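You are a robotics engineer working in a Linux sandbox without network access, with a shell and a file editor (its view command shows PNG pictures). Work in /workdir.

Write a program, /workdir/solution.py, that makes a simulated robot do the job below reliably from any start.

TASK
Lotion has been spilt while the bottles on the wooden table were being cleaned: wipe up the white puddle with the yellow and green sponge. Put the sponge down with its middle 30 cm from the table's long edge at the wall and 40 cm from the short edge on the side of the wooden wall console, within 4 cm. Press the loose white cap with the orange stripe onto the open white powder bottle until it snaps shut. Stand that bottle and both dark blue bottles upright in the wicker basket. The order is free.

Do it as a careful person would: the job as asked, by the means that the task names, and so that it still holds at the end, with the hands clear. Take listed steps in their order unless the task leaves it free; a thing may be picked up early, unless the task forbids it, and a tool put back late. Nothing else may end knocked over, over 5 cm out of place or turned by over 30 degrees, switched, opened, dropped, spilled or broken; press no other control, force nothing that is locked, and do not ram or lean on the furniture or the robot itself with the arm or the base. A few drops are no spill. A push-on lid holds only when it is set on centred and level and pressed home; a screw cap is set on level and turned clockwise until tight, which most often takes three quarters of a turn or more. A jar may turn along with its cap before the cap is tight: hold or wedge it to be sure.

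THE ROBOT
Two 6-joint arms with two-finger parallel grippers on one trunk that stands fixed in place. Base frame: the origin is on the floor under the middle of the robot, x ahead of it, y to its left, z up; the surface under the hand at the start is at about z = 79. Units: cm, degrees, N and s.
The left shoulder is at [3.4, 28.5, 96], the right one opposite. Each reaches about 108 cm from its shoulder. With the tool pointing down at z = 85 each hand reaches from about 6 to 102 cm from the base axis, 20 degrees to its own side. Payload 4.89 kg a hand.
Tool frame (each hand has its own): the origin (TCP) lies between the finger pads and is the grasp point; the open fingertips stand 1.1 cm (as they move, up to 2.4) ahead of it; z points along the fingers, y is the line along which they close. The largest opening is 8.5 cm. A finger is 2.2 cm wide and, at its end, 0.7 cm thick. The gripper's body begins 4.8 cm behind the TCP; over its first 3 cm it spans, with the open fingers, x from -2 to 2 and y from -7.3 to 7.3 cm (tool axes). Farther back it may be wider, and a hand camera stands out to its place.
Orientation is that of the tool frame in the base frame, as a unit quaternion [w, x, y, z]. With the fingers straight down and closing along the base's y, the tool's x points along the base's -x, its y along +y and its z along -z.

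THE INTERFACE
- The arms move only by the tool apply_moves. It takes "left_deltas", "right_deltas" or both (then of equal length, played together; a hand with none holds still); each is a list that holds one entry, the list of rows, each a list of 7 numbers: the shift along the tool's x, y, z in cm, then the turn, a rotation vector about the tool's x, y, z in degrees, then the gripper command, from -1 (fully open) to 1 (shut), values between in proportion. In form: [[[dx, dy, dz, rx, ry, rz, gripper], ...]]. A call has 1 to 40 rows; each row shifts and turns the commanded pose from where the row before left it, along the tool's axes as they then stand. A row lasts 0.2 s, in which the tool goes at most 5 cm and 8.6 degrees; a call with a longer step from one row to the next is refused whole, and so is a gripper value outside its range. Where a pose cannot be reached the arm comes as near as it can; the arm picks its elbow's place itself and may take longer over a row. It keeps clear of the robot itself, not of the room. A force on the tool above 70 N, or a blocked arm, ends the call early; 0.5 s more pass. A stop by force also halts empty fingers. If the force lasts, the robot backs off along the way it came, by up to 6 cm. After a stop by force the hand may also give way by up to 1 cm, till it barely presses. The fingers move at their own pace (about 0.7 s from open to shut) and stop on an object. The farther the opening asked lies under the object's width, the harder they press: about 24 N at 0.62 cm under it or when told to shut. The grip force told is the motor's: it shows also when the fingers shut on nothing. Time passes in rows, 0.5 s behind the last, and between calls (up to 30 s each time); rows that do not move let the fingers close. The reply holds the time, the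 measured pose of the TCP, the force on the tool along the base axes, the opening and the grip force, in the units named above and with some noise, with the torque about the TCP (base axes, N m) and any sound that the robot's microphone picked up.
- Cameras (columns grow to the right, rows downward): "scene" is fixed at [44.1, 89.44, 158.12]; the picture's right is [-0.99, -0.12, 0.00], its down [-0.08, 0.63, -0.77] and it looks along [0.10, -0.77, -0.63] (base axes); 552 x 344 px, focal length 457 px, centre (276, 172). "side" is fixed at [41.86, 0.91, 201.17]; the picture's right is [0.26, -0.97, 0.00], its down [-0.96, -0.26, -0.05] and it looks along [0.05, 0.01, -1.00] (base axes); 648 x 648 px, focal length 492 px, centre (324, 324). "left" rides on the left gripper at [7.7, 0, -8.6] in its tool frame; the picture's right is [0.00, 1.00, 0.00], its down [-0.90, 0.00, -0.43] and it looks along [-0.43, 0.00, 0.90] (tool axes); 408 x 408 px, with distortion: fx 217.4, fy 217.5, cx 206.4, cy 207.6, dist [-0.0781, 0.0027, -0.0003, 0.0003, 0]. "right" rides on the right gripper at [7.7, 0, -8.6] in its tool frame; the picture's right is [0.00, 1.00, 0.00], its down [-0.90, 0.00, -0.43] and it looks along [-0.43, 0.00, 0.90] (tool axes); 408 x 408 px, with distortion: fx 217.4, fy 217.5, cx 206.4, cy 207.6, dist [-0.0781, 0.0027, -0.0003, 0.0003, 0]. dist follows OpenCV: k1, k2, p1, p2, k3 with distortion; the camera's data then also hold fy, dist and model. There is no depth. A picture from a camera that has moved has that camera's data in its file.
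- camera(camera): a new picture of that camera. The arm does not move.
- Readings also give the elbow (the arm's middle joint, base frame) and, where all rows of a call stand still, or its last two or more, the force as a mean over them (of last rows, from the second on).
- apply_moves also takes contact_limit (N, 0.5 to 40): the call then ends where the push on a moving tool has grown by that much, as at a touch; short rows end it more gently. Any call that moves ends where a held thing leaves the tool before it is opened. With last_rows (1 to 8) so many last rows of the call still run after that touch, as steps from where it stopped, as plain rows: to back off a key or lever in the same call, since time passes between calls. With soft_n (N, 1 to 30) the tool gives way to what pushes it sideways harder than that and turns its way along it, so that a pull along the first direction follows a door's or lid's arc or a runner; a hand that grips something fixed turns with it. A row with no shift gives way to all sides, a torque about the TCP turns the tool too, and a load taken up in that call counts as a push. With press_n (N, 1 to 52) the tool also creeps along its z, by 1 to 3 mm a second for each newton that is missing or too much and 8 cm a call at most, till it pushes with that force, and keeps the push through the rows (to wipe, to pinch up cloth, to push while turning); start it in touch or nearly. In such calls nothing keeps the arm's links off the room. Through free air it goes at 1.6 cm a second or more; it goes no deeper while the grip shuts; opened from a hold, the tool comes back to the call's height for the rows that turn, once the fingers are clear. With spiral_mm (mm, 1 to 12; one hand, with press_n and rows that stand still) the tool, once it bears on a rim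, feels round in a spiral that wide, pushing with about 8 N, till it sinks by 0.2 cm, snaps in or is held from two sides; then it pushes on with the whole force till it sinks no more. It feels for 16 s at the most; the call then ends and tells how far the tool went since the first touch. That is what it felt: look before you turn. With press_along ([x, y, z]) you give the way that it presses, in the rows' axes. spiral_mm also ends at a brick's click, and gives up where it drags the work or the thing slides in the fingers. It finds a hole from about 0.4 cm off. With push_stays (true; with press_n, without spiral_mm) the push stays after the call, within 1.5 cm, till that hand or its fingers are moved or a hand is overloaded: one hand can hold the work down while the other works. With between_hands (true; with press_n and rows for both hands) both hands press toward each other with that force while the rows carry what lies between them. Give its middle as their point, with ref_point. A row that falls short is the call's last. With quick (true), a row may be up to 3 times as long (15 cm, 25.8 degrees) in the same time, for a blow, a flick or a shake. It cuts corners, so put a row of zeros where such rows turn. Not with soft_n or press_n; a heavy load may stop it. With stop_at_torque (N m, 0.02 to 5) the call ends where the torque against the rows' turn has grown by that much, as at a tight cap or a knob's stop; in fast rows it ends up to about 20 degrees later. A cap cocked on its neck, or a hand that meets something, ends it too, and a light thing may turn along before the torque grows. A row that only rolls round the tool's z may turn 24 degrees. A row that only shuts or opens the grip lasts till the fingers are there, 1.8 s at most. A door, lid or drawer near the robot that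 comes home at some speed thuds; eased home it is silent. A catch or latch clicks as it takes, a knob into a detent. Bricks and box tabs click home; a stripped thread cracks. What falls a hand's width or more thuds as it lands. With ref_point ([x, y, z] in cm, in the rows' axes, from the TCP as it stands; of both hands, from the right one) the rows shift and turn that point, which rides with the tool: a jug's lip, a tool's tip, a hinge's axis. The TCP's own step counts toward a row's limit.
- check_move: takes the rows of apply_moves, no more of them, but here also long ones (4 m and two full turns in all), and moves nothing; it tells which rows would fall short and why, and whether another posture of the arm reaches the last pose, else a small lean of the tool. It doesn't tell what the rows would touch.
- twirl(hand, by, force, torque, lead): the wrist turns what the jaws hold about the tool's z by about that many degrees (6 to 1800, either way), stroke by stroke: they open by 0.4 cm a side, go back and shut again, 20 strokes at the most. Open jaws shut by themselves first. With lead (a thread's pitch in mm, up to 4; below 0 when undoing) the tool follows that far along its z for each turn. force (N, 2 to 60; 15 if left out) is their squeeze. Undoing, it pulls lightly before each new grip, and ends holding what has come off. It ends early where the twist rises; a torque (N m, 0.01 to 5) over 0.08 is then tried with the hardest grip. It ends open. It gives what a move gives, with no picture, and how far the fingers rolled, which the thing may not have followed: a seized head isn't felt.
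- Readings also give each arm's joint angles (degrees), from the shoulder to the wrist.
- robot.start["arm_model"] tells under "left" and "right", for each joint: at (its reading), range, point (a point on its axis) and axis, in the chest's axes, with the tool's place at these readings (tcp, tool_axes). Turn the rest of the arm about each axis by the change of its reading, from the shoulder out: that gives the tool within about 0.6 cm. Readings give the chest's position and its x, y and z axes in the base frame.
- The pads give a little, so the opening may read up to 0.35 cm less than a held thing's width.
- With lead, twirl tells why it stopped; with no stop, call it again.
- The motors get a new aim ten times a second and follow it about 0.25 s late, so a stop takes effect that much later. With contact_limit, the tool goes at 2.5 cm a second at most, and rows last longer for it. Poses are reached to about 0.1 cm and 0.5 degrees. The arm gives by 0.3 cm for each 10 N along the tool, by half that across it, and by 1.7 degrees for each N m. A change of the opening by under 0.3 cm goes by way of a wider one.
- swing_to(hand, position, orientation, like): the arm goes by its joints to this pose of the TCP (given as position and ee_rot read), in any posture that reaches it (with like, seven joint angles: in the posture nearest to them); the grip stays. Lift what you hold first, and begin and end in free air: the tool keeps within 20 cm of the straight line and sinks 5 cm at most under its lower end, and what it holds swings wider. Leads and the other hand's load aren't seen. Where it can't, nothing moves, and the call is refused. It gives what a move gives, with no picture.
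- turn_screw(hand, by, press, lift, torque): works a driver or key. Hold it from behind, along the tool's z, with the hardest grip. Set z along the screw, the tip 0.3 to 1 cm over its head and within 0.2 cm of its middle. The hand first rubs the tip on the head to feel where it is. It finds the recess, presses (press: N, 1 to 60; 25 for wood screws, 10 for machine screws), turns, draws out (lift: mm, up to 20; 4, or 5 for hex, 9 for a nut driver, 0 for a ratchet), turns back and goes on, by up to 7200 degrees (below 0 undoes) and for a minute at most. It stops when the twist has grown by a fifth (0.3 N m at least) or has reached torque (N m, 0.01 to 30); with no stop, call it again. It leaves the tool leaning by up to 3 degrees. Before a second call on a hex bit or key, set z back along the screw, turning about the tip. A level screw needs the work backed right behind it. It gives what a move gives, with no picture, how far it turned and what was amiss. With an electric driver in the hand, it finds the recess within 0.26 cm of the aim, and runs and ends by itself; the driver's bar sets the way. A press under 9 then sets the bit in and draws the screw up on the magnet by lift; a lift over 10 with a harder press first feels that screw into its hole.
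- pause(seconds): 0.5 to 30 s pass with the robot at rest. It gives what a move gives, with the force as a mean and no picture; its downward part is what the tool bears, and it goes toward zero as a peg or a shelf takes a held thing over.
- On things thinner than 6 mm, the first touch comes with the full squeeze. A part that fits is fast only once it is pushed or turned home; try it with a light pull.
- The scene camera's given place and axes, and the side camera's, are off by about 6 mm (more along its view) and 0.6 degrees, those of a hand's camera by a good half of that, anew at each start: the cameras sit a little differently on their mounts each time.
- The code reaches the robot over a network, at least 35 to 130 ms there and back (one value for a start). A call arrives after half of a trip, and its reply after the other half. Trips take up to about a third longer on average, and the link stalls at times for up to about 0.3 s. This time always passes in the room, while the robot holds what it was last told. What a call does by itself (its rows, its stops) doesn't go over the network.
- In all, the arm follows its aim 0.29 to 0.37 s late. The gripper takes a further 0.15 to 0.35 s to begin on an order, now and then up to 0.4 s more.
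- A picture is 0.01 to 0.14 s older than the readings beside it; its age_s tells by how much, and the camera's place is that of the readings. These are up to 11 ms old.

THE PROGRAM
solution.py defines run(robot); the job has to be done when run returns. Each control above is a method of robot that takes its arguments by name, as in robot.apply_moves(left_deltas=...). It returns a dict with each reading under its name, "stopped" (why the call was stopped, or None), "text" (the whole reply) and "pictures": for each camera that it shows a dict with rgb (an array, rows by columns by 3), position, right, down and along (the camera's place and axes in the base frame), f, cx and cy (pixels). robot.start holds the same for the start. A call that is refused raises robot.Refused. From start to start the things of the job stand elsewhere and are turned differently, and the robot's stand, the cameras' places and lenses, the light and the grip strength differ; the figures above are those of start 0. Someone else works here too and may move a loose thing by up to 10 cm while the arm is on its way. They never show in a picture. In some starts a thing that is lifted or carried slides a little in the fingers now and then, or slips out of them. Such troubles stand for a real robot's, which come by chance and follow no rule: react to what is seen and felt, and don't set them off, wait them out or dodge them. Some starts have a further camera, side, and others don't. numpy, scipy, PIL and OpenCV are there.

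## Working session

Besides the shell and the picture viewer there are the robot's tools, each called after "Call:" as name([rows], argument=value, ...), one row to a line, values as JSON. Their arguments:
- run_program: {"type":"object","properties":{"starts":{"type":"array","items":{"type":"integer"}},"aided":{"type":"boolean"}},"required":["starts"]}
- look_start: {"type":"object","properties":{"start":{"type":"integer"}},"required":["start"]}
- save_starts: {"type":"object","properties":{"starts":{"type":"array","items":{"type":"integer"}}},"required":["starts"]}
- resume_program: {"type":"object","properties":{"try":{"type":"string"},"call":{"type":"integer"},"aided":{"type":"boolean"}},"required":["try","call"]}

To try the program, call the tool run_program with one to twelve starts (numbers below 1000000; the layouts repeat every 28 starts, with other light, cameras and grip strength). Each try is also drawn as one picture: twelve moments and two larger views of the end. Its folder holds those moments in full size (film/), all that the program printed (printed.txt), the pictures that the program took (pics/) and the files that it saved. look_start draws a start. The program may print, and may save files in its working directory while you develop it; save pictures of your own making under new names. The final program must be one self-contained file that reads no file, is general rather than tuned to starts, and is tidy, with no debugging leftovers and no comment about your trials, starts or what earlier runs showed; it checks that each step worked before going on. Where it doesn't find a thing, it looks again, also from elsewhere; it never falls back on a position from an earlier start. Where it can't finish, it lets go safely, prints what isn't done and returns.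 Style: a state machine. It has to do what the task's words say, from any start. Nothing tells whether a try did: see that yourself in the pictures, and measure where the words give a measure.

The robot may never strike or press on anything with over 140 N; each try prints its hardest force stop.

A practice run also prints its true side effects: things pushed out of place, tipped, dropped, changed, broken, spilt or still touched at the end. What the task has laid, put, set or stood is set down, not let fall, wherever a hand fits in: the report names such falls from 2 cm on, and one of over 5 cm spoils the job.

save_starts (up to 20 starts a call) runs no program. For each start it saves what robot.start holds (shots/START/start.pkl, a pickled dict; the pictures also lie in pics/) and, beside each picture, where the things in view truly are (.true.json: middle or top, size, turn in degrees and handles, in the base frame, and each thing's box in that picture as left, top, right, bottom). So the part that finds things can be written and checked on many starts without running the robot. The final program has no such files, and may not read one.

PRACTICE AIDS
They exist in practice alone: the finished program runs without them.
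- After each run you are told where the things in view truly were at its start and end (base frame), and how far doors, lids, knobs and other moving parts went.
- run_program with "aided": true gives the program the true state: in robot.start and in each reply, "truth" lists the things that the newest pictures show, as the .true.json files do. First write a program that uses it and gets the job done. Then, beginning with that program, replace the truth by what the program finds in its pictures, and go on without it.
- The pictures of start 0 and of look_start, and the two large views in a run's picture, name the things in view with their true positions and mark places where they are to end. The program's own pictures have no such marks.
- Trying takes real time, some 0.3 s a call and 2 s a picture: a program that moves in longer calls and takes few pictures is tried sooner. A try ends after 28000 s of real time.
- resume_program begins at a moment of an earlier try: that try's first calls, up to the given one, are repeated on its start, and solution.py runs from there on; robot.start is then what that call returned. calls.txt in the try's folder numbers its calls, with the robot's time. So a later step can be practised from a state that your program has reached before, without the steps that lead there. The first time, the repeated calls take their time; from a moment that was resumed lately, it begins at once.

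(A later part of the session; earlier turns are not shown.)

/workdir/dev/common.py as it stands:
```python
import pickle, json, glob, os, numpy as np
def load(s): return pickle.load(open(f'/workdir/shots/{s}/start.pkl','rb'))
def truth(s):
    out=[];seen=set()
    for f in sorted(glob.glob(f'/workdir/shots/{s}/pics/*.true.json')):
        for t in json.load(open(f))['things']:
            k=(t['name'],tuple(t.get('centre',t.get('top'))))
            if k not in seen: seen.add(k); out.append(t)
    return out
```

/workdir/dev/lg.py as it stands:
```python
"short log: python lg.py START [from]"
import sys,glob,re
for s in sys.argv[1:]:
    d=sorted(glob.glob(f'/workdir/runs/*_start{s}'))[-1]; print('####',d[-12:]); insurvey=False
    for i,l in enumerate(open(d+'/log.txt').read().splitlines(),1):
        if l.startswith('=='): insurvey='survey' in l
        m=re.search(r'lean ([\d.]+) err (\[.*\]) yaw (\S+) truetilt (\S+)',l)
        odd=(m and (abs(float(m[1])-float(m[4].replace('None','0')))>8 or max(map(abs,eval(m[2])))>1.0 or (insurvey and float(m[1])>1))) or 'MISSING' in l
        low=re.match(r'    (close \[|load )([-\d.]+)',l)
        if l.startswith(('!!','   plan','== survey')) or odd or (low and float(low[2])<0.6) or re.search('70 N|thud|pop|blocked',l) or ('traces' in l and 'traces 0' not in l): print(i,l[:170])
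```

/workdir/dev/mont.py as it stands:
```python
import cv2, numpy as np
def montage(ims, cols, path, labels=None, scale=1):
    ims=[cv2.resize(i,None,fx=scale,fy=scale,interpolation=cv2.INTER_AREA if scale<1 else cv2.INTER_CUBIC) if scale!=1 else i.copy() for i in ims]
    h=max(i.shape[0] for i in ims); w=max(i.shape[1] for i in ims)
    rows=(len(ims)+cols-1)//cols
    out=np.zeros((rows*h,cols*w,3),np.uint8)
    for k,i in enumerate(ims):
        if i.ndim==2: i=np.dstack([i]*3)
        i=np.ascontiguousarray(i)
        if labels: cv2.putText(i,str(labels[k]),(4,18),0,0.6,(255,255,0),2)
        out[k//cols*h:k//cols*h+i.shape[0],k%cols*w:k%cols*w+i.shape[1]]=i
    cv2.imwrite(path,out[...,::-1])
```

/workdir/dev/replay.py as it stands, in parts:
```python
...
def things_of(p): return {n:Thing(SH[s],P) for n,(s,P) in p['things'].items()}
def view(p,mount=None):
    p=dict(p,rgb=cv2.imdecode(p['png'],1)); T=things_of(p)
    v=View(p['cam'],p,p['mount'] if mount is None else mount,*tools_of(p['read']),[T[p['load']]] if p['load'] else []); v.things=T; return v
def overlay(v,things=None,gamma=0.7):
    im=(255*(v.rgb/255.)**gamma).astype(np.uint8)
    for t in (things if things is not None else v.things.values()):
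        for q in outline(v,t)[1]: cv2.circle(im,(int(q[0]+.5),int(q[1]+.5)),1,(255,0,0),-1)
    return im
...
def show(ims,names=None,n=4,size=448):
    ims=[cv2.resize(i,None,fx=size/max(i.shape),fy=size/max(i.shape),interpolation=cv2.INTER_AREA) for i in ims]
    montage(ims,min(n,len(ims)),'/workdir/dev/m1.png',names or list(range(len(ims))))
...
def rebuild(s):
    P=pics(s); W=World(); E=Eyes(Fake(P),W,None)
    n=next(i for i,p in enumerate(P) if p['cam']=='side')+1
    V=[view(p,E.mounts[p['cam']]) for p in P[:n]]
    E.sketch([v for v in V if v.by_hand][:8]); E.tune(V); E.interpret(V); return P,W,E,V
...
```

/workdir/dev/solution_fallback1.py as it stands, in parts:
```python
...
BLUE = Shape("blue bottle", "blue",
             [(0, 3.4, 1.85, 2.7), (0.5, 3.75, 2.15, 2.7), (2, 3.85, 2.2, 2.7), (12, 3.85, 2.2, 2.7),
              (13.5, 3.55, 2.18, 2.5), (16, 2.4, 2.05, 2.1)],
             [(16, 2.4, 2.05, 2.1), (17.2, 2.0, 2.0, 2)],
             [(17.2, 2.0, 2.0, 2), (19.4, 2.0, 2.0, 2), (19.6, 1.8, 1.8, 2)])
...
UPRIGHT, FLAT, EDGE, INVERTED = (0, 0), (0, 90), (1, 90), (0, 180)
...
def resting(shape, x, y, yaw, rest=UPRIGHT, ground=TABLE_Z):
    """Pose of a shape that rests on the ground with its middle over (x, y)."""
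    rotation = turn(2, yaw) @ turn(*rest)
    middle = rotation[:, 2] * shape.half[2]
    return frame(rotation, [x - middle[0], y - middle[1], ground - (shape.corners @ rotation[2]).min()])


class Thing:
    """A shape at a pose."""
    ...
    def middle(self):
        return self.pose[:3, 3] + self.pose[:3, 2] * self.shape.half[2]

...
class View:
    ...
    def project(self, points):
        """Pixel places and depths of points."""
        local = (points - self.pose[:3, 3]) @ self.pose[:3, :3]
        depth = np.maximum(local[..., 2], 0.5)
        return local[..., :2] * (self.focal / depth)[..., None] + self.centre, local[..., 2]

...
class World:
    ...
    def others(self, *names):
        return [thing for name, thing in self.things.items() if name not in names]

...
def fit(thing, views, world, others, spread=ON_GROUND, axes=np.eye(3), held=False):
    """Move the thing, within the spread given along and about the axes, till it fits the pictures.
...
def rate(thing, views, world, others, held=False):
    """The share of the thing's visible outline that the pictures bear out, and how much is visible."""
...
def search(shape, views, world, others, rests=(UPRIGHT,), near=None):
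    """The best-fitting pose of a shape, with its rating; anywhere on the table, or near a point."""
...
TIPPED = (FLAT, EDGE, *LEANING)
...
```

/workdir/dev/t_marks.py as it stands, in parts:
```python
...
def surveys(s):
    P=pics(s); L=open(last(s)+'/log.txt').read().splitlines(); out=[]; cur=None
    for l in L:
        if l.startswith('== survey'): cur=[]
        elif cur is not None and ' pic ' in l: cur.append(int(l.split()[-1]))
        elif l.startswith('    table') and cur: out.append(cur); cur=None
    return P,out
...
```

View /workdir/runs/018_start300/film.png

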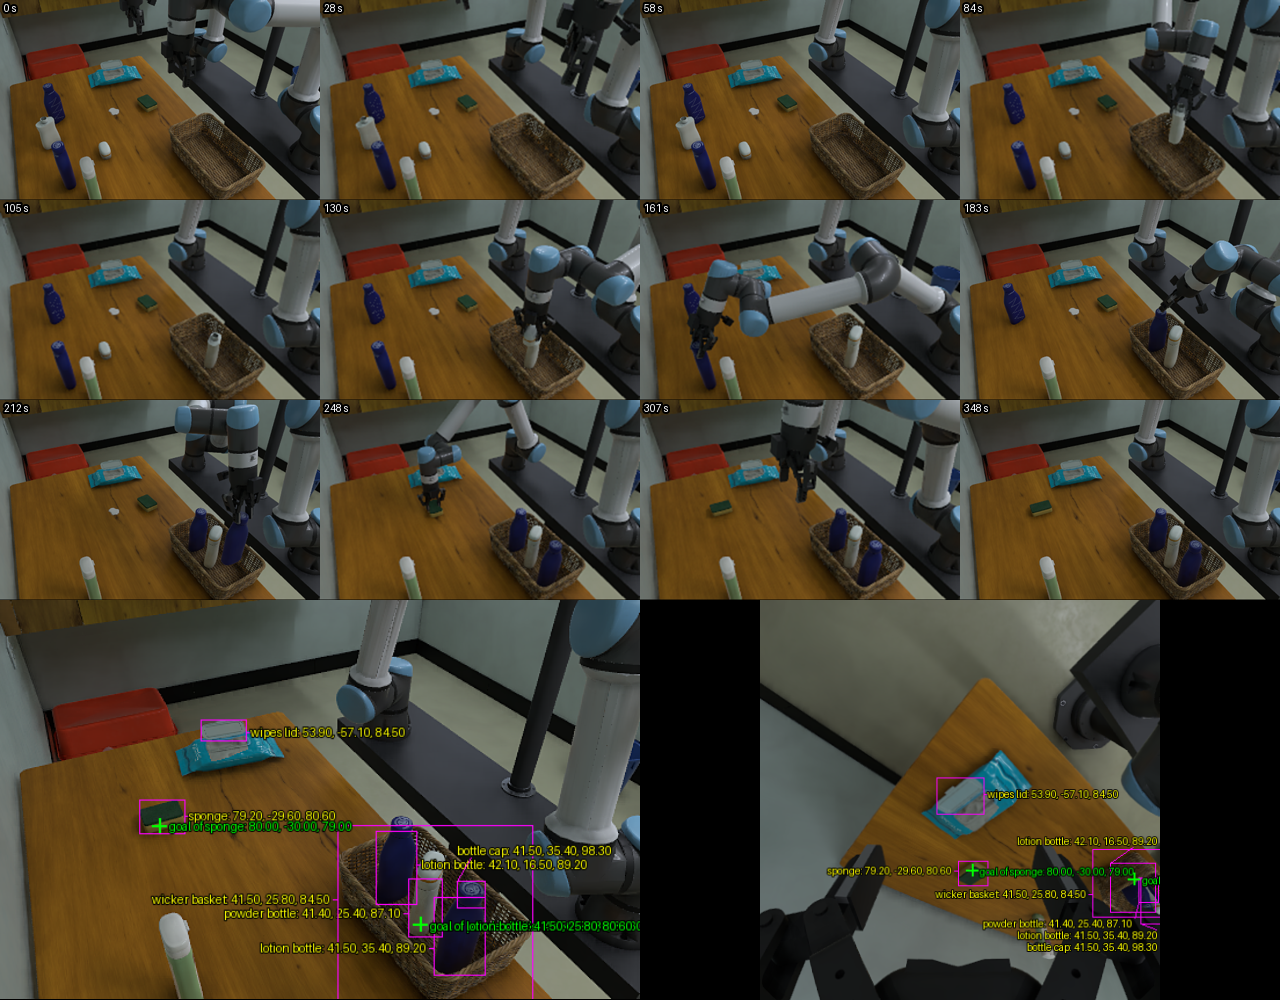

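```bash
cd /workdir/dev; cat t_plan.py; python lg.py 219 | head -90
```

```text
from data import *
import time
exec(source(80))
CL=pickle.load(open('clutter59.pkl','rb'))
class B: pass
def world(s):
    L,tab=layout(s); W=World(); W.table=Table(frame(np.eye(3),tab)); W.clutter=CL[0]; W.clutter_origin=CL[1]+tab
    nb=0
    for k,x,y,yaw in L:
        sh={'blue':BLUE,'green':GREEN,'powder':POWDER,'basket':BASKET,'sponge':SPONGE,'cap':CAP}[k]
        n={'blue':['blue bottle','other blue bottle'][nb%2],'green':'green bottle','powder':'powder bottle'}.get(k,k); nb+=k=='blue'
        W.things[n]=Thing(sh,resting(sh,x,y,yaw))
    g=level_grid(np.array(tab)+[-7.5,-29.5,0],np.array(tab)+[-2.5,-24.5,0],0.2).reshape(-1,3).astype(float); W.spill=g
    return W
def job(W):
    J=Job.__new__(Job); J.world=W; J.planner=P=Planner(W,{}); P.tools.update({h:P.park(h) for h in HANDS}); J.eyes=B(); J.eyes.shapes=dict(WANTED)
    J.tries=Counter(); J.fell=set(); J.surveys_in_vain=1; J.wiped=False; return J
def simulate(J):
    W,P=J.world,J.planner; out=''
    for _ in range(10):
        if J.choose()!=J.take: break
        t,g=J.task,J.grasp; th=W.things[t.name]; load=Load(t.name,th.shape,inverse(g.pose)@th.pose)
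        P.tools.update({h:P.park(h) for h in HANDS})
        c,p=P.placing(g.hand,load,g.width,t.spots()); spot=p@load.hold
        r1=P.route(g.hand,backed(g.pose,APPROACH),open_gap(g.width)); hv=P.lookout(g.hand,load,g.width,p) if t.state==J.cap else raised(p,P.hover(th.shape,spot)); r2=P.route(g.hand,hv,g.width,load,start=raised(g.pose,LIFT))
        if t.state==J.cap and P.route(g.hand,raised(p,3),g.width,load,start=hv) is None: out+=' NOSEAT'
        W.things[t.name]=Thing(th.shape,spot)
        r3=P.route(g.hand,P.park(g.hand),open_gap(g.width),start=backed(p,APPROACH))
        out+=f' {t.name[:2]}{"*" if t.delay>90 else ""} {g.hand[0]} c{g.cost:.1f}+{c:.1f} t{tool_angles(g.pose)[1]:.0f} w{g.width:.0f}{"" if all(r is not None for r in (r1,r2,r3)) else " NOROUTE"+str([r is None for r in (r1,r2,r3)])};'
        if t.state==J.cap: del W.things['cap']; J.eyes.shapes['powder bottle']=CAPPED; W.things['powder bottle']=Thing(CAPPED,W.things['powder bottle'].pose)
        if t.state==J.wipe:
            if P.stroke(g.hand,load,4.3,W.spill) is None: out+=' NOSTROKE'
            W.spill=W.spill[:0]; J.wiped=True; W.things['sponge']=Thing(SPONGE,resting(SPONGE,*W.table.sponge_goal[:2],0))
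    return out+' '+str(J.undone() or '')
if __name__=='__main__':
  for s in (map(int,sys.argv[1:]) if sys.argv[1:] else range(28)):
    t0=time.time(); print(s,simulate(job(world(s))),round(time.time()-t0),flush=True)
#### 017_start219
1 == survey 
37    plan powder bottle put left 0.7 [18.0, 45.0, 0.0] 4.1
54 !! put the powder bottle left the fingers
57 == survey powder bottle
93    plan other blue bottle put left 0.7 [-8.0, 15.0, 0.0] 4.1
124    plan blue bottle put right 1.1 [72.0, 45.0, 0.0] 4.1
157    plan sponge wipe right 0.1 [-39.0, -0.0, 0.0] 6.4
203    plan cap relay left 0.1 [-90.0, -0.0, 0.0] 4.1
222 !! put the cap left the fingers
225 == survey cap
261    plan powder bottle relay right 7.5 [-45.0, -20.0, 0.0] 4.1
278 !! put no free way for the right arm
280 !! recover no free way for the right arm
282 !! recover no free way for the right arm
288 == survey powder bottle
326    plan cap relay left 0.0 [-38.0, -0.0, 0.0] 4.1
359    plan cap relay left 0.0 [-30.0, -0.0, 0.0] 4.1
389    plan powder bottle relay right 13.0 [-43.0, -20.0, 0.0] 4.1
407 !! put no free way for the right arm
409 !! recover no free way for the right arm
411 !! recover no free way for the right arm
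417 == survey powder bottle
457    plan powder bottle relay right 18.4 [-46.0, -20.0, 0.0] 4.1
490    plan powder bottle put left 1.1 [30.0, 45.0, -0.0] 4.1
523    plan cap cap right 6.3 [60.0, 15.0, 0.0] 7.0
553 !! seat_cap the cap cannot be brought onto the bottle
554 !! cap the cap cannot be brought onto the bottle
572 == survey cap
602     other blue bottle [28.5, 59.6, 89.1] yaw 93 lean 12.0 err [-0.67, 2.0, -0.51] yaw 6 truetilt 0
608    plan cap cap right 12.4 [59.0, 15.0, 0.0] 7.0
641 == survey 
670     blue bottle [28.5, 58.6, 89.2] yaw -88 lean 5.3 err [-0.58, 0.88, -0.38] yaw 5 truetilt 0
```

```bash
cd /workdir/dev; cat replay.py t_marks.py data.py; cat ../runs/017_start219/printed.txt | head -40
```

```text
"rebuild the world of a run from its first survey"
from data import *
import time
SRC=source(80).replace("        out[good] = np.min([room.min(1) for room in rooms], 0)\n","        out[good] = np.min([room.min(1) for room in rooms], 0); self.rooms=np.array([room.min(1) for room in rooms]).T\n")
exec(SRC)
SH={s.name:s for s in (CAP,POWDER,CAPPED,BLUE,GREEN,SPONGE,BASKET)}
def last(s): return sorted(glob.glob(f'/workdir/runs/*_start{s}'))[-1] if not isinstance(s,str) else '/workdir/runs/'+s
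def pics(s): return pickle.load(open(last(s)+'/pics.pkl','rb'))
def things_of(p): return {n:Thing(SH[s],P) for n,(s,P) in p['things'].items()}
def view(p,mount=None):
    p=dict(p,rgb=cv2.imdecode(p['png'],1)); T=things_of(p)
    v=View(p['cam'],p,p['mount'] if mount is None else mount,*tools_of(p['read']),[T[p['load']]] if p['load'] else []); v.things=T; return v
def overlay(v,things=None,gamma=0.7):
    im=(255*(v.rgb/255.)**gamma).astype(np.uint8)
    for t in (things if things is not None else v.things.values()):
        for q in outline(v,t)[1]: cv2.circle(im,(int(q[0]+.5),int(q[1]+.5)),1,(255,0,0),-1)
    return im
PAL=np.array([[0,0,0],[150,100,40],[255,255,255],[0,0,255],[0,160,0],[255,255,0],[170,255,170],[200,150,200],[90,90,90]],np.uint8)
def show(ims,names=None,n=4,size=448):
    ims=[cv2.resize(i,None,fx=size/max(i.shape),fy=size/max(i.shape),interpolation=cv2.INTER_AREA) for i in ims]
    montage(ims,min(n,len(ims)),'/workdir/dev/m1.png',names or list(range(len(ims))))
class Fake:
    def __init__(s,P): s.start={'pictures':{p['cam']:p for p in P[:20]}}
def rebuild(s):
    P=pics(s); W=World(); E=Eyes(Fake(P),W,None)
    n=next(i for i,p in enumerate(P) if p['cam']=='side')+1
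    V=[view(p,E.mounts[p['cam']]) for p in P[:n]]
    E.sketch([v for v in V if v.by_hand][:8]); E.tune(V); E.interpret(V); return P,W,E,V
def cl(W):
    h=(W.clutter<0).sum(2); im=np.zeros(h.shape+(3,),np.uint8); im[...,0]=np.clip(h*9,0,255); im[...,1]=(h>0)*80
    im=cv2.resize(im,None,fx=5,fy=5,interpolation=cv2.INTER_NEAREST)
    for t in W.things.values():
        q=(np.vstack(t.parts())-W.clutter_origin+.5)[:,1::-1]*5; cv2.polylines(im,[cv2.convexHull(q.astype(np.int32))],True,(255,255,255))
    for q in (W.spill-W.clutter_origin+.5)[:,1::-1]*5: im[int(q[1]),int(q[0])]=(0,255,255)
    return im[::-1,::-1].copy()
if __name__=='__main__':
    P=pics(int(sys.argv[1]) if sys.argv[1].isdigit() else sys.argv[1]); idx=list(map(int,sys.argv[2:])); show([overlay(view(P[i])) for i in idx],idx)
from replay import *
def surveys(s):
    P=pics(s); L=open(last(s)+'/log.txt').read().splitlines(); out=[]; cur=None
    for l in L:
        if l.startswith('== survey'): cur=[]
        elif cur is not None and ' pic ' in l: cur.append(int(l.split()[-1]))
        elif l.startswith('    table') and cur: out.append(cur); cur=None
    return P,out
if __name__=='__main__':
  for s,ks in (('015_start107',(0,1,2,6,7,8)),('015_start120',(0,1,2)),('015_start108',(0,)),('015_start111',(0,)),('015_start114',(0,)),('015_start119',(0,))):
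    _,W,E,V=rebuild(s); P,S=surveys(s)
    for k in ks:
        if k>=len(S): continue
        V=[view(P[i],E.mounts[P[i]['cam']]) for i in S[k]]
        W.things=things_of(P[S[k][-1]+1]); c=W.things.pop('cap',None)
        if c is None: continue
        out=''
        for rest,dy in (('upright',0),('inverted',0),('flat',0),('flat',180)):
            t=fit(Thing(CAP,resting(CAP,*c.middle[:2],c.yaw+dy,rest)),V,W,W.others())
            out+=f' | {rest} {rate(t,V,W,W.others()).share:.2f} m {marked(t,V,W.others()):.3f}'
        print(s,k,c.middle.round(0),out,flush=True)
import sys,glob,pickle,json,numpy as np,cv2,os
sys.path.insert(0,'/workdir/dev')
from common import load,truth
from mont import montage
def source(upto=99):
    return ''.join(open(f).read() for f in sorted(glob.glob('/workdir/dev/src/*.py')) if int(os.path.basename(f)[:2])<=upto)
def tools_of(r):
    from scipy.spatial.transform import Rotation
    T={}
    for h in('left','right'):
        w,x,y,z=r[h+'_ee_rot']; M=np.eye(4); M[:3,:3]=Rotation.from_quat([x,y,z,w]).as_matrix(); M[:3,3]=r[h+'_position']; T[h]=M
    return T,{h:r[h+'_finger_gap'] for h in T}
GREENS={}
def layout(s):
    "true things of a layout as (kind,x,y,yaw)"
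    s%=28; T=truth(s)+(truth(s+28) if s<12 else [])
    f='/workdir/dev/extra.json'
    if os.path.exists(f): T+=json.load(open(f)).get(str(s),[])
    out={}; tab=[t for t in T if t['name']=='wooden table'][0]['top']
    for t in T:
        k={7.7:'blue',7.4:'green',7.3:'powder',34.0:'basket'}.get(t.get('size',[0])[0])
        if t['name']=='flip lid': k='green'; t=dict(t,yaw=-90)
        if t['name']=='sponge':
            c=np.array(t['corners'])[:,:2]; e=np.roll(c,1,0)-c; e=e[np.argmax(np.hypot(*e.T))]; k='sponge'; t=dict(t,yaw=np.degrees(np.arctan2(e[1],e[0])))
        if k: out[k,round(t['centre'][0]),round(t['centre'][1])]=(k,*t['centre'][:2],t['yaw'])
    return list(out.values())+[('cap',tab[0]+7,tab[1]-3,-90)],tab
drop powder bottle 1 [30.0, 48.0, 101.0]
Trouble: the powder bottle left the fingers
drop cap 0.99 [65.0, 2.0, 85.0]
Trouble: the cap left the fingers
Trouble: no free way for the right arm
Trouble: no free way for the right arm
Trouble: no free way for the right arm
Trouble: no free way for the right arm
Trouble: no free way for the right arm
Trouble: no free way for the right arm
Trouble: the cap cannot be brought onto the bottle
The job is done.
calls 486 t 966.3 cpu 114
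```

```bash
cd /workdir/dev; python t_plan.py 23; sed -n 24,122p ../runs/017_start219/log.txt | cut -c1-180
```

```text
23  ca l c0.4+0.0 t-0 w4; po l c0.7+1.3 t45 w4; ot l c0.7+0.6 t15 w4; bl r c1.1+12.5 t45 w4; sp r c0.1+0.0 t-0 w6;  15
23 52.4 r 12 [38.0, -70.09, 121.99] F [-0.6, 0.0, -0.2] gap 8.51 0.1   
24 pic left 9
25 pic right 10
26 pic scene 11
27 pic side 12
    basket [28.6, 48.2, 84.5] yaw 91 lean 0.0 err [-0.04, -0.07, 0.0] yaw 1 truetilt 0
    blue bottle [79.1, 11.1, 88.8] yaw 72 lean 0.0 err [-0.04, 0.07, 0.0] yaw 2 truetilt 0
    other blue bottle [76.5, -2.1, 88.8] yaw 67 lean 0.0 err [-0.02, 0.08, 0.0] yaw 2 truetilt 0
    powder bottle [71.9, 22.2, 86.4] yaw 18 lean 0.0 err [0.01, 0.05, 0.05] yaw 0 truetilt 0
    green bottle [83.5, 31.3, 88.4] yaw 89 lean 0.0 
    cap [67.0, 7.0, 81.0] yaw 90 lean 0.0 
    sponge [36.2, -4.4, 80.6] yaw 141 lean 0.0 err [0.01, -0.03, 0.0] yaw 0 truetilt None
    table [59.75, 10.75] spill 600 ['scene', 'side'] {'left': [0.1, -0.0, 0.2, -0.0, -0.2, -0.1], 'right': [0.1, -0.3, -0.4, -0.1, 0.3, 0.4]}
   plan powder bottle put left 0.7 [18.0, 45.0, 0.0] 4.1
== take powder bottle
28 58.2 l 1 [51.98, 42.03, 133.99] F [0.04, -0.07, -0.31] gap 6.93 0.1   
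29 62.9 l 19 [67.16, 20.75, 96.17] F [0.3, 0.1, -0.9] gap 6.93 0.0   
30 pic scene 13
31 pic side 14
32 pic left 15
    close [0.82, 114.0]
    powder bottle [71.9, 22.1, 86.4] yaw 17 lean 0.0 err [0.03, 0.05, 0.05] yaw -1 truetilt 0
33 64.5 l 2 [68.14, 20.99, 95.17] F [0.1, -0.3, 0.4] gap 6.93 0.0   
34 67.8 l 13 [71.93, 22.15, 91.15] F [0.8, 0.4, -0.6] gap 6.93 0.0 {'contact_limit': 6}  
35 pic left 16
36 70.1 l 1 [71.93, 22.14, 91.15] F [-0.27, -0.1, 0.01] gap 3.98 36.8   
== put powder bottle
37 71.8 l 5 [71.93, 22.17, 94.12] F [0.5, 0.9, -1.7] gap 3.98 36.8   
38 77.9 l 26 [30.33, 48.09, 105.75] F [-0.4, 0.2, -1.6] gap 3.98 36.8   
39 79.6 l 5 [26.16, 48.26, 105.59] F [-0.16, 0.23, -0.07] gap 8.48 0.0   
!! put the powder bottle left the fingers
== recover powder bottle
40 82.5 l 11 [26.11, 48.24, 115.38] F [0.3, 0.1, -0.8] gap 8.48 0.1   
== survey powder bottle
41 91.0 l 38 [55.26, 45.59, 120.91] F [-0.6, -0.5, 0.0] gap 8.48 0.1   
42 99.2 l 37 [51.93, 42.11, 133.77] F [1.0, 0.1, -0.2] gap 8.48 0.2   
43 102.6 l 13 [41.57, 35.99, 129.83] F [-0.9, 0.5, 0.4] gap 8.48 0.0   
44 pic left 17
45 105.9 l 12 [68.77, 31.11, 127.63] F [-0.1, 0.6, 0.0] gap 8.48 0.0   
46 pic left 18
47 109.6 l 14 [74.52, 23.07, 117.6] F [0.4, 0.1, -1.7] gap 8.48 0.1   
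48 pic left 19
49 112.7 l 11 [74.79, 49.47, 122.31] F [0.2, 0.2, -0.1] gap 8.48 0.1   
50 pic left 20
51 116.8 l 16 [51.94, 42.19, 133.88] F [-0.1, -0.4, -0.3] gap 8.48 0.2   
52 120.5 r 14 [41.8, -36.08, 130.05] F [-0.2, 0.0, -0.1] gap 8.51 0.2   
53 pic right 21
54 123.8 r 12 [68.96, -30.95, 127.67] F [0.8, -0.9, 0.5] gap 8.51 0.1   
55 pic right 22
56 127.5 r 14 [74.51, -23.01, 117.79] F [0.0, -0.6, -0.5] gap 8.51 0.0   
57 pic right 23
58 130.6 r 11 [75.02, -49.53, 122.56] F [0.6, -0.4, 0.2] gap 8.51 0.1   
59 pic right 24
60 134.7 r 16 [37.95, -70.01, 121.93] F [-1.0, 0.1, 0.0] gap 8.51 0.1   
61 137.9 r 12 [46.07, -62.85, 114.4] F [-0.3, -0.5, -0.6] gap 8.51 0.1   
62 pic right 25
63 141.3 r 12 [38.11, -70.01, 122.02] F [-0.4, -0.8, 1.4] gap 8.51 0.2   
64 pic left 26
65 pic right 27
66 pic scene 28
67 pic side 29
    basket [28.6, 48.2, 84.5] yaw 91 lean 0.0 err [-0.04, -0.07, 0.0] yaw 1 truetilt 0
    blue bottle [79.1, 11.1, 88.8] yaw 72 lean 0.0 err [-0.04, 0.07, 0.0] yaw 2 truetilt 0
    other blue bottle [76.5, -2.1, 88.8] yaw 67 lean 0.0 err [-0.02, 0.08, 0.0] yaw 2 truetilt 0
    powder bottle [27.2, 48.4, 87.1] yaw 133 lean 0.0 err [-0.02, 0.05, 0.05] yaw -1 truetilt 0
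    green bottle [83.5, 31.3, 88.4] yaw 89 lean 0.0 
    cap [67.0, 7.1, 81.0] yaw 90 lean 0.0 
    sponge [36.2, -4.4, 80.6] yaw 141 lean 0.0 err [0.01, -0.03, 0.0] yaw 0 truetilt None
    table [59.75, 10.75] spill 600 ['scene', 'side'] {'left': [0.1, -0.0, 0.2, -0.0, -0.2, -0.1], 'right': [0.1, -0.3, -0.4, -0.1, 0.3, 0.4]}
   plan other blue bottle put left 0.7 [-8.0, 15.0, 0.0] 4.1
== take other blue bottle
68 150.1 l 1 [51.93, 42.17, 133.88] F [-0.05, -0.15, 0.02] gap 6.92 0.0   
69 154.9 l 20 [74.53, -1.85, 104.11] F [0.0, 0.5, 0.2] gap 6.92 0.0   
70 pic scene 30
71 pic side 31
72 pic left 32
    close [0.89, 139.0]
    other blue bottle [76.4, -2.2, 88.8] yaw 65 lean 0.0 err [-0.07, 0.05, 0.0] yaw -0 truetilt 0
73 156.5 l 2 [74.95, -1.86, 102.82] F [-0.1, -1.0, 0.2] gap 6.92 0.0   
74 159.8 l 13 [76.41, -2.09, 97.34] F [-0.5, -0.8, -0.5] gap 6.92 0.0 {'contact_limit': 6}  
75 pic left 33
76 162.1 l 1 [76.44, -2.09, 97.39] F [-0.16, -0.21, 0.23] gap 4.33 36.4   
== put other blue bottle
77 163.8 l 5 [76.41, -2.18, 100.24] F [0.3, -0.2, -2.6] gap 4.33 36.0   
78 170.7 l 30 [28.66, 38.85, 111.79] F [-0.5, 0.1, -3.6] gap 4.33 36.1   
79 pic scene 34
80 pic side 35
81 pic left 36
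    load 0.91
    other blue bottle [28.7, 38.8, 103.0] yaw -179 lean 1.3 err [-0.02, -0.02, -0.25] yaw 1 truetilt 1
82 172.0 l 1 [28.75, 38.75, 112.12] F [0.1, 0.0, -2.8] gap 4.33 36.2   
83 178.7 l 32 [28.84, 38.56, 98.21] F [0.6, 0.6, -2.0] gap 4.33 36.6 {'contact_limit': 3.5} stopped in row 30 (left hand): the force on the tool changed by as much as was a 
84 180.2 l 1 [28.88, 38.59, 98.22] F [0.3, -0.07, -0.95] gap 7.1 0.0   
85 181.6 l 3 [28.88, 38.59, 98.22] F [-0.06, 0.1, -0.24] gap 7.1 0.1   
86 183.9 l 8 [29.3, 36.61, 105.06] F [-0.3, -0.1, 0.7] gap 7.1 0.1   
87 pic scene 37
88 pic side 38
89 pic left 39
    close [0.78, 122.0]
```

```bash
cd /workdir/dev; cat > t_lean.py <<'E'
from t_marks import *
s=sys.argv[1]; _,W,E,V=rebuild(s); P,S=surveys(s)
for k in map(int,sys.argv[2:]):
    V=[view(P[i],E.mounts[P[i]['cam']]) for i in S[k]]
    T=things_of(P[S[k][-1]]); 
    tr=[t for i in S[k] for t in (P[i]['truth'] or []) if 'bottle' in t['name'] and 'cap' not in t['name']]
    print(k,{(t['name'],tuple(t['centre']),t.get('tilt'),t.get('yaw')) for t in tr})
    for n,t in T.items():
        if 'bottle' not in n or 'green' in n: continue
        W.things=dict(T); o=W.others(n); r0=rate(t,V,W,o); del W.things[n]
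        f=fit(t,V,W,o); a=search(t.shape,V,W,o); b=search(t.shape,V,W,o,TIPPED)
        print('  ',n,t.middle.round(1),round(t.lean,1),'was %.2f/%d'%r0,'refit %.2f/%d'%rate(f,V,W,o),'| up %.2f/%d'%a[1],a[0] and a[0].middle.round(1),'| tipped %.2f/%d'%b[1],b[0] and (b[0].middle.round(1),round(b[0].lean,1)),flush=True)
E
python t_lean.py 017_start219 2 5 6; sed -n 598,608p ../runs/017_start219/log.txt | cut -c1-150
```

```text
2 {('lotion bottle', (83.5, 31.2, 87.7), 0, -90.0), ('powder bottle', (27.2, 48.4, 87.1), 0, 134.0), ('lotion bottle', (29.1, 57.7, 89.2), 0, 87.0), ('lotion bottle', (29.0, 38.8, 89.2), 0, 180.0)}
   blue bottle [29.1 57.6 89.6] 0.0 was 0.76/143 refit 0.87/141 | up 0.86/141 [28.9 57.7 89.6] | tipped 0.91/143 (array([28.7, 58.3, 88.7]), np.float64(2.4))
   other blue bottle [28.9 38.6 89.6] 0.0 was 0.70/217 refit 0.76/217 | up 0.77/216 [28.8 38.8 89.6] | tipped 0.76/217 (array([28.8, 38.8, 89.5]), np.float64(0.1))
   powder bottle [27.2 48.4 87.1] 0.0 was 0.90/105 refit 0.92/105 | up 0.92/106 [27.2 48.5 87.1] | tipped 0.93/105 (array([27.1, 48.6, 87. ]), np.float64(0.6))
5 {('lotion bottle', (83.5, 31.2, 87.7), 0, -90.0), ('lotion bottle', (29.1, 57.7, 89.2), 0, 87.0), ('powder bottle', (30.9, 48.6, 87.1), 0, -15.0), ('lotion bottle', (29.0, 38.8, 89.2), 0, 180.0)}
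   powder bottle [31.  48.5 87.1] 0.0 was 0.77/131 refit 0.80/132 | up 0.83/130 [30.8 48.6 87.1] | tipped 0.81/130 (array([30.8, 48.6, 87.3]), np.float64(0.2))
   blue bottle [28.9 57.8 89.6] 0.0 was 0.80/118 refit 0.77/116 | up 0.83/115 [28.9 57.5 89.6] | tipped 0.89/118 (array([28.7, 57.9, 89.4]), np.float64(2.2))
   other blue bottle [28.8 38.7 89.6] 0.0 was 0.75/215 refit 0.76/217 | up 0.76/217 [28.8 38.8 89.6] | tipped 0.64/220 (array([28.8, 38.9, 89.5]), np.float64(2.1))
6 {('lotion bottle', (83.5, 31.2, 87.7), 0, -90.0), ('lotion bottle', (29.1, 57.7, 89.2), 0, 87.0), ('powder bottle', (31.0, 48.6, 87.1), 0, -14.0), ('lotion bottle', (29.0, 38.8, 89.2), 0, 180.0)}
   blue bottle [28.8 38.8 89.6] 0.0 was 0.75/204 refit 0.75/208 | up 0.76/208 [28.8 38.7 89.6] | tipped 0.67/213 (array([28.8, 38.9, 89.5]), np.float64(1.4))
   other blue bottle [28.5 59.6 89.1] 12.0 was 0.80/151 refit 0.84/148 | up 0.63/157 [28.7 58.6 89.6] | tipped 0.90/149 (array([28.6, 58.5, 89.2]), np.float64(4.9))
   powder bottle [31.  48.6 88.4] 0.0 was 0.85/164 refit 0.85/163 | up 0.86/163 [30.9 48.6 88.4] | tipped 0.88/156 (array([30.8, 48.6, 88.6]), np.float64(1.8))
435 pic scene 178
436 pic side 179
    basket [28.6, 48.2, 84.5] yaw 91 lean 0.0 err [-0.04, -0.07, 0.0] yaw 1 truetilt 0
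    blue bottle [28.8, 38.8, 89.6] yaw -0 lean 0.0 err [-0.16, -0.02, 0.0] yaw -0 truetilt 0
    other blue bottle [28.5, 59.6, 89.1] yaw 93 lean 12.0 err [-0.67, 2.0, -0.51] yaw 6 truetilt 0
    powder bottle [30.8, 48.6, 87.1] yaw 165 lean 0.0 err [-0.08, 0.04, 0.05] yaw 0 truetilt 0
    green bottle [83.5, 31.3, 88.4] yaw 89 lean 0.0 
    cap [36.0, 19.9, 81.0] yaw 149 lean 0.0 
    sponge [69.9, -24.2, 80.6] yaw -180 lean 0.0 err [0.09, 0.02, 0.0] yaw 0 truetilt None
    table [59.75, 10.75] spill 0 ['scene', 'side'] {'left': [0.1, -0.0, 0.2, -0.0, -0.2, -0.1], 'right': [0.1, -0.3, -0.4, -0.1, 0.3, 0.4]}
   plan cap cap right 12.4 [59.0, 15.0, 0.0] 7.0
```

```bash
cd /workdir/dev; cat > t_lean2.py <<'E'
from t_marks import *
s=sys.argv[1]; _,W,E,V=rebuild(s); P,S=surveys(s); k=int(sys.argv[2])
V=[view(P[i]) for i in S[k]]; T=things_of(P[S[k][-1]]); W.things=dict(T)
t=Thing(BLUE,resting(BLUE,29.1,57.7,87,UPRIGHT,79.8)); o=[x for n,x in T.items() if np.linalg.norm(x.middle-t.middle)>4]
ims=[];nm=[]
for i,v in zip(S[k],V):
    r=rate(t,[v],W,o)
    if r.count:
        print(i,v.name,r); im=overlay(v,[t]); c=v.project(t.middle)[0].astype(int); pad=np.pad(im,((150,150),(150,150),(0,0))); ims.append(pad[c[1]+60:c[1]+240,c[0]+60:c[0]+240]); nm.append(f'{i} {v.name}')
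show(ims,nm,4,360)
E
python t_lean2.py 017_start219 6
```

```text
187 left Rating(share=np.float64(0.684931506849315), count=68)
195 right Rating(share=np.float64(0.5), count=5)
198 scene Rating(share=np.float64(0.6129032258064516), count=26)
199 side Rating(share=np.float64(0.7358490566037735), count=48)
```

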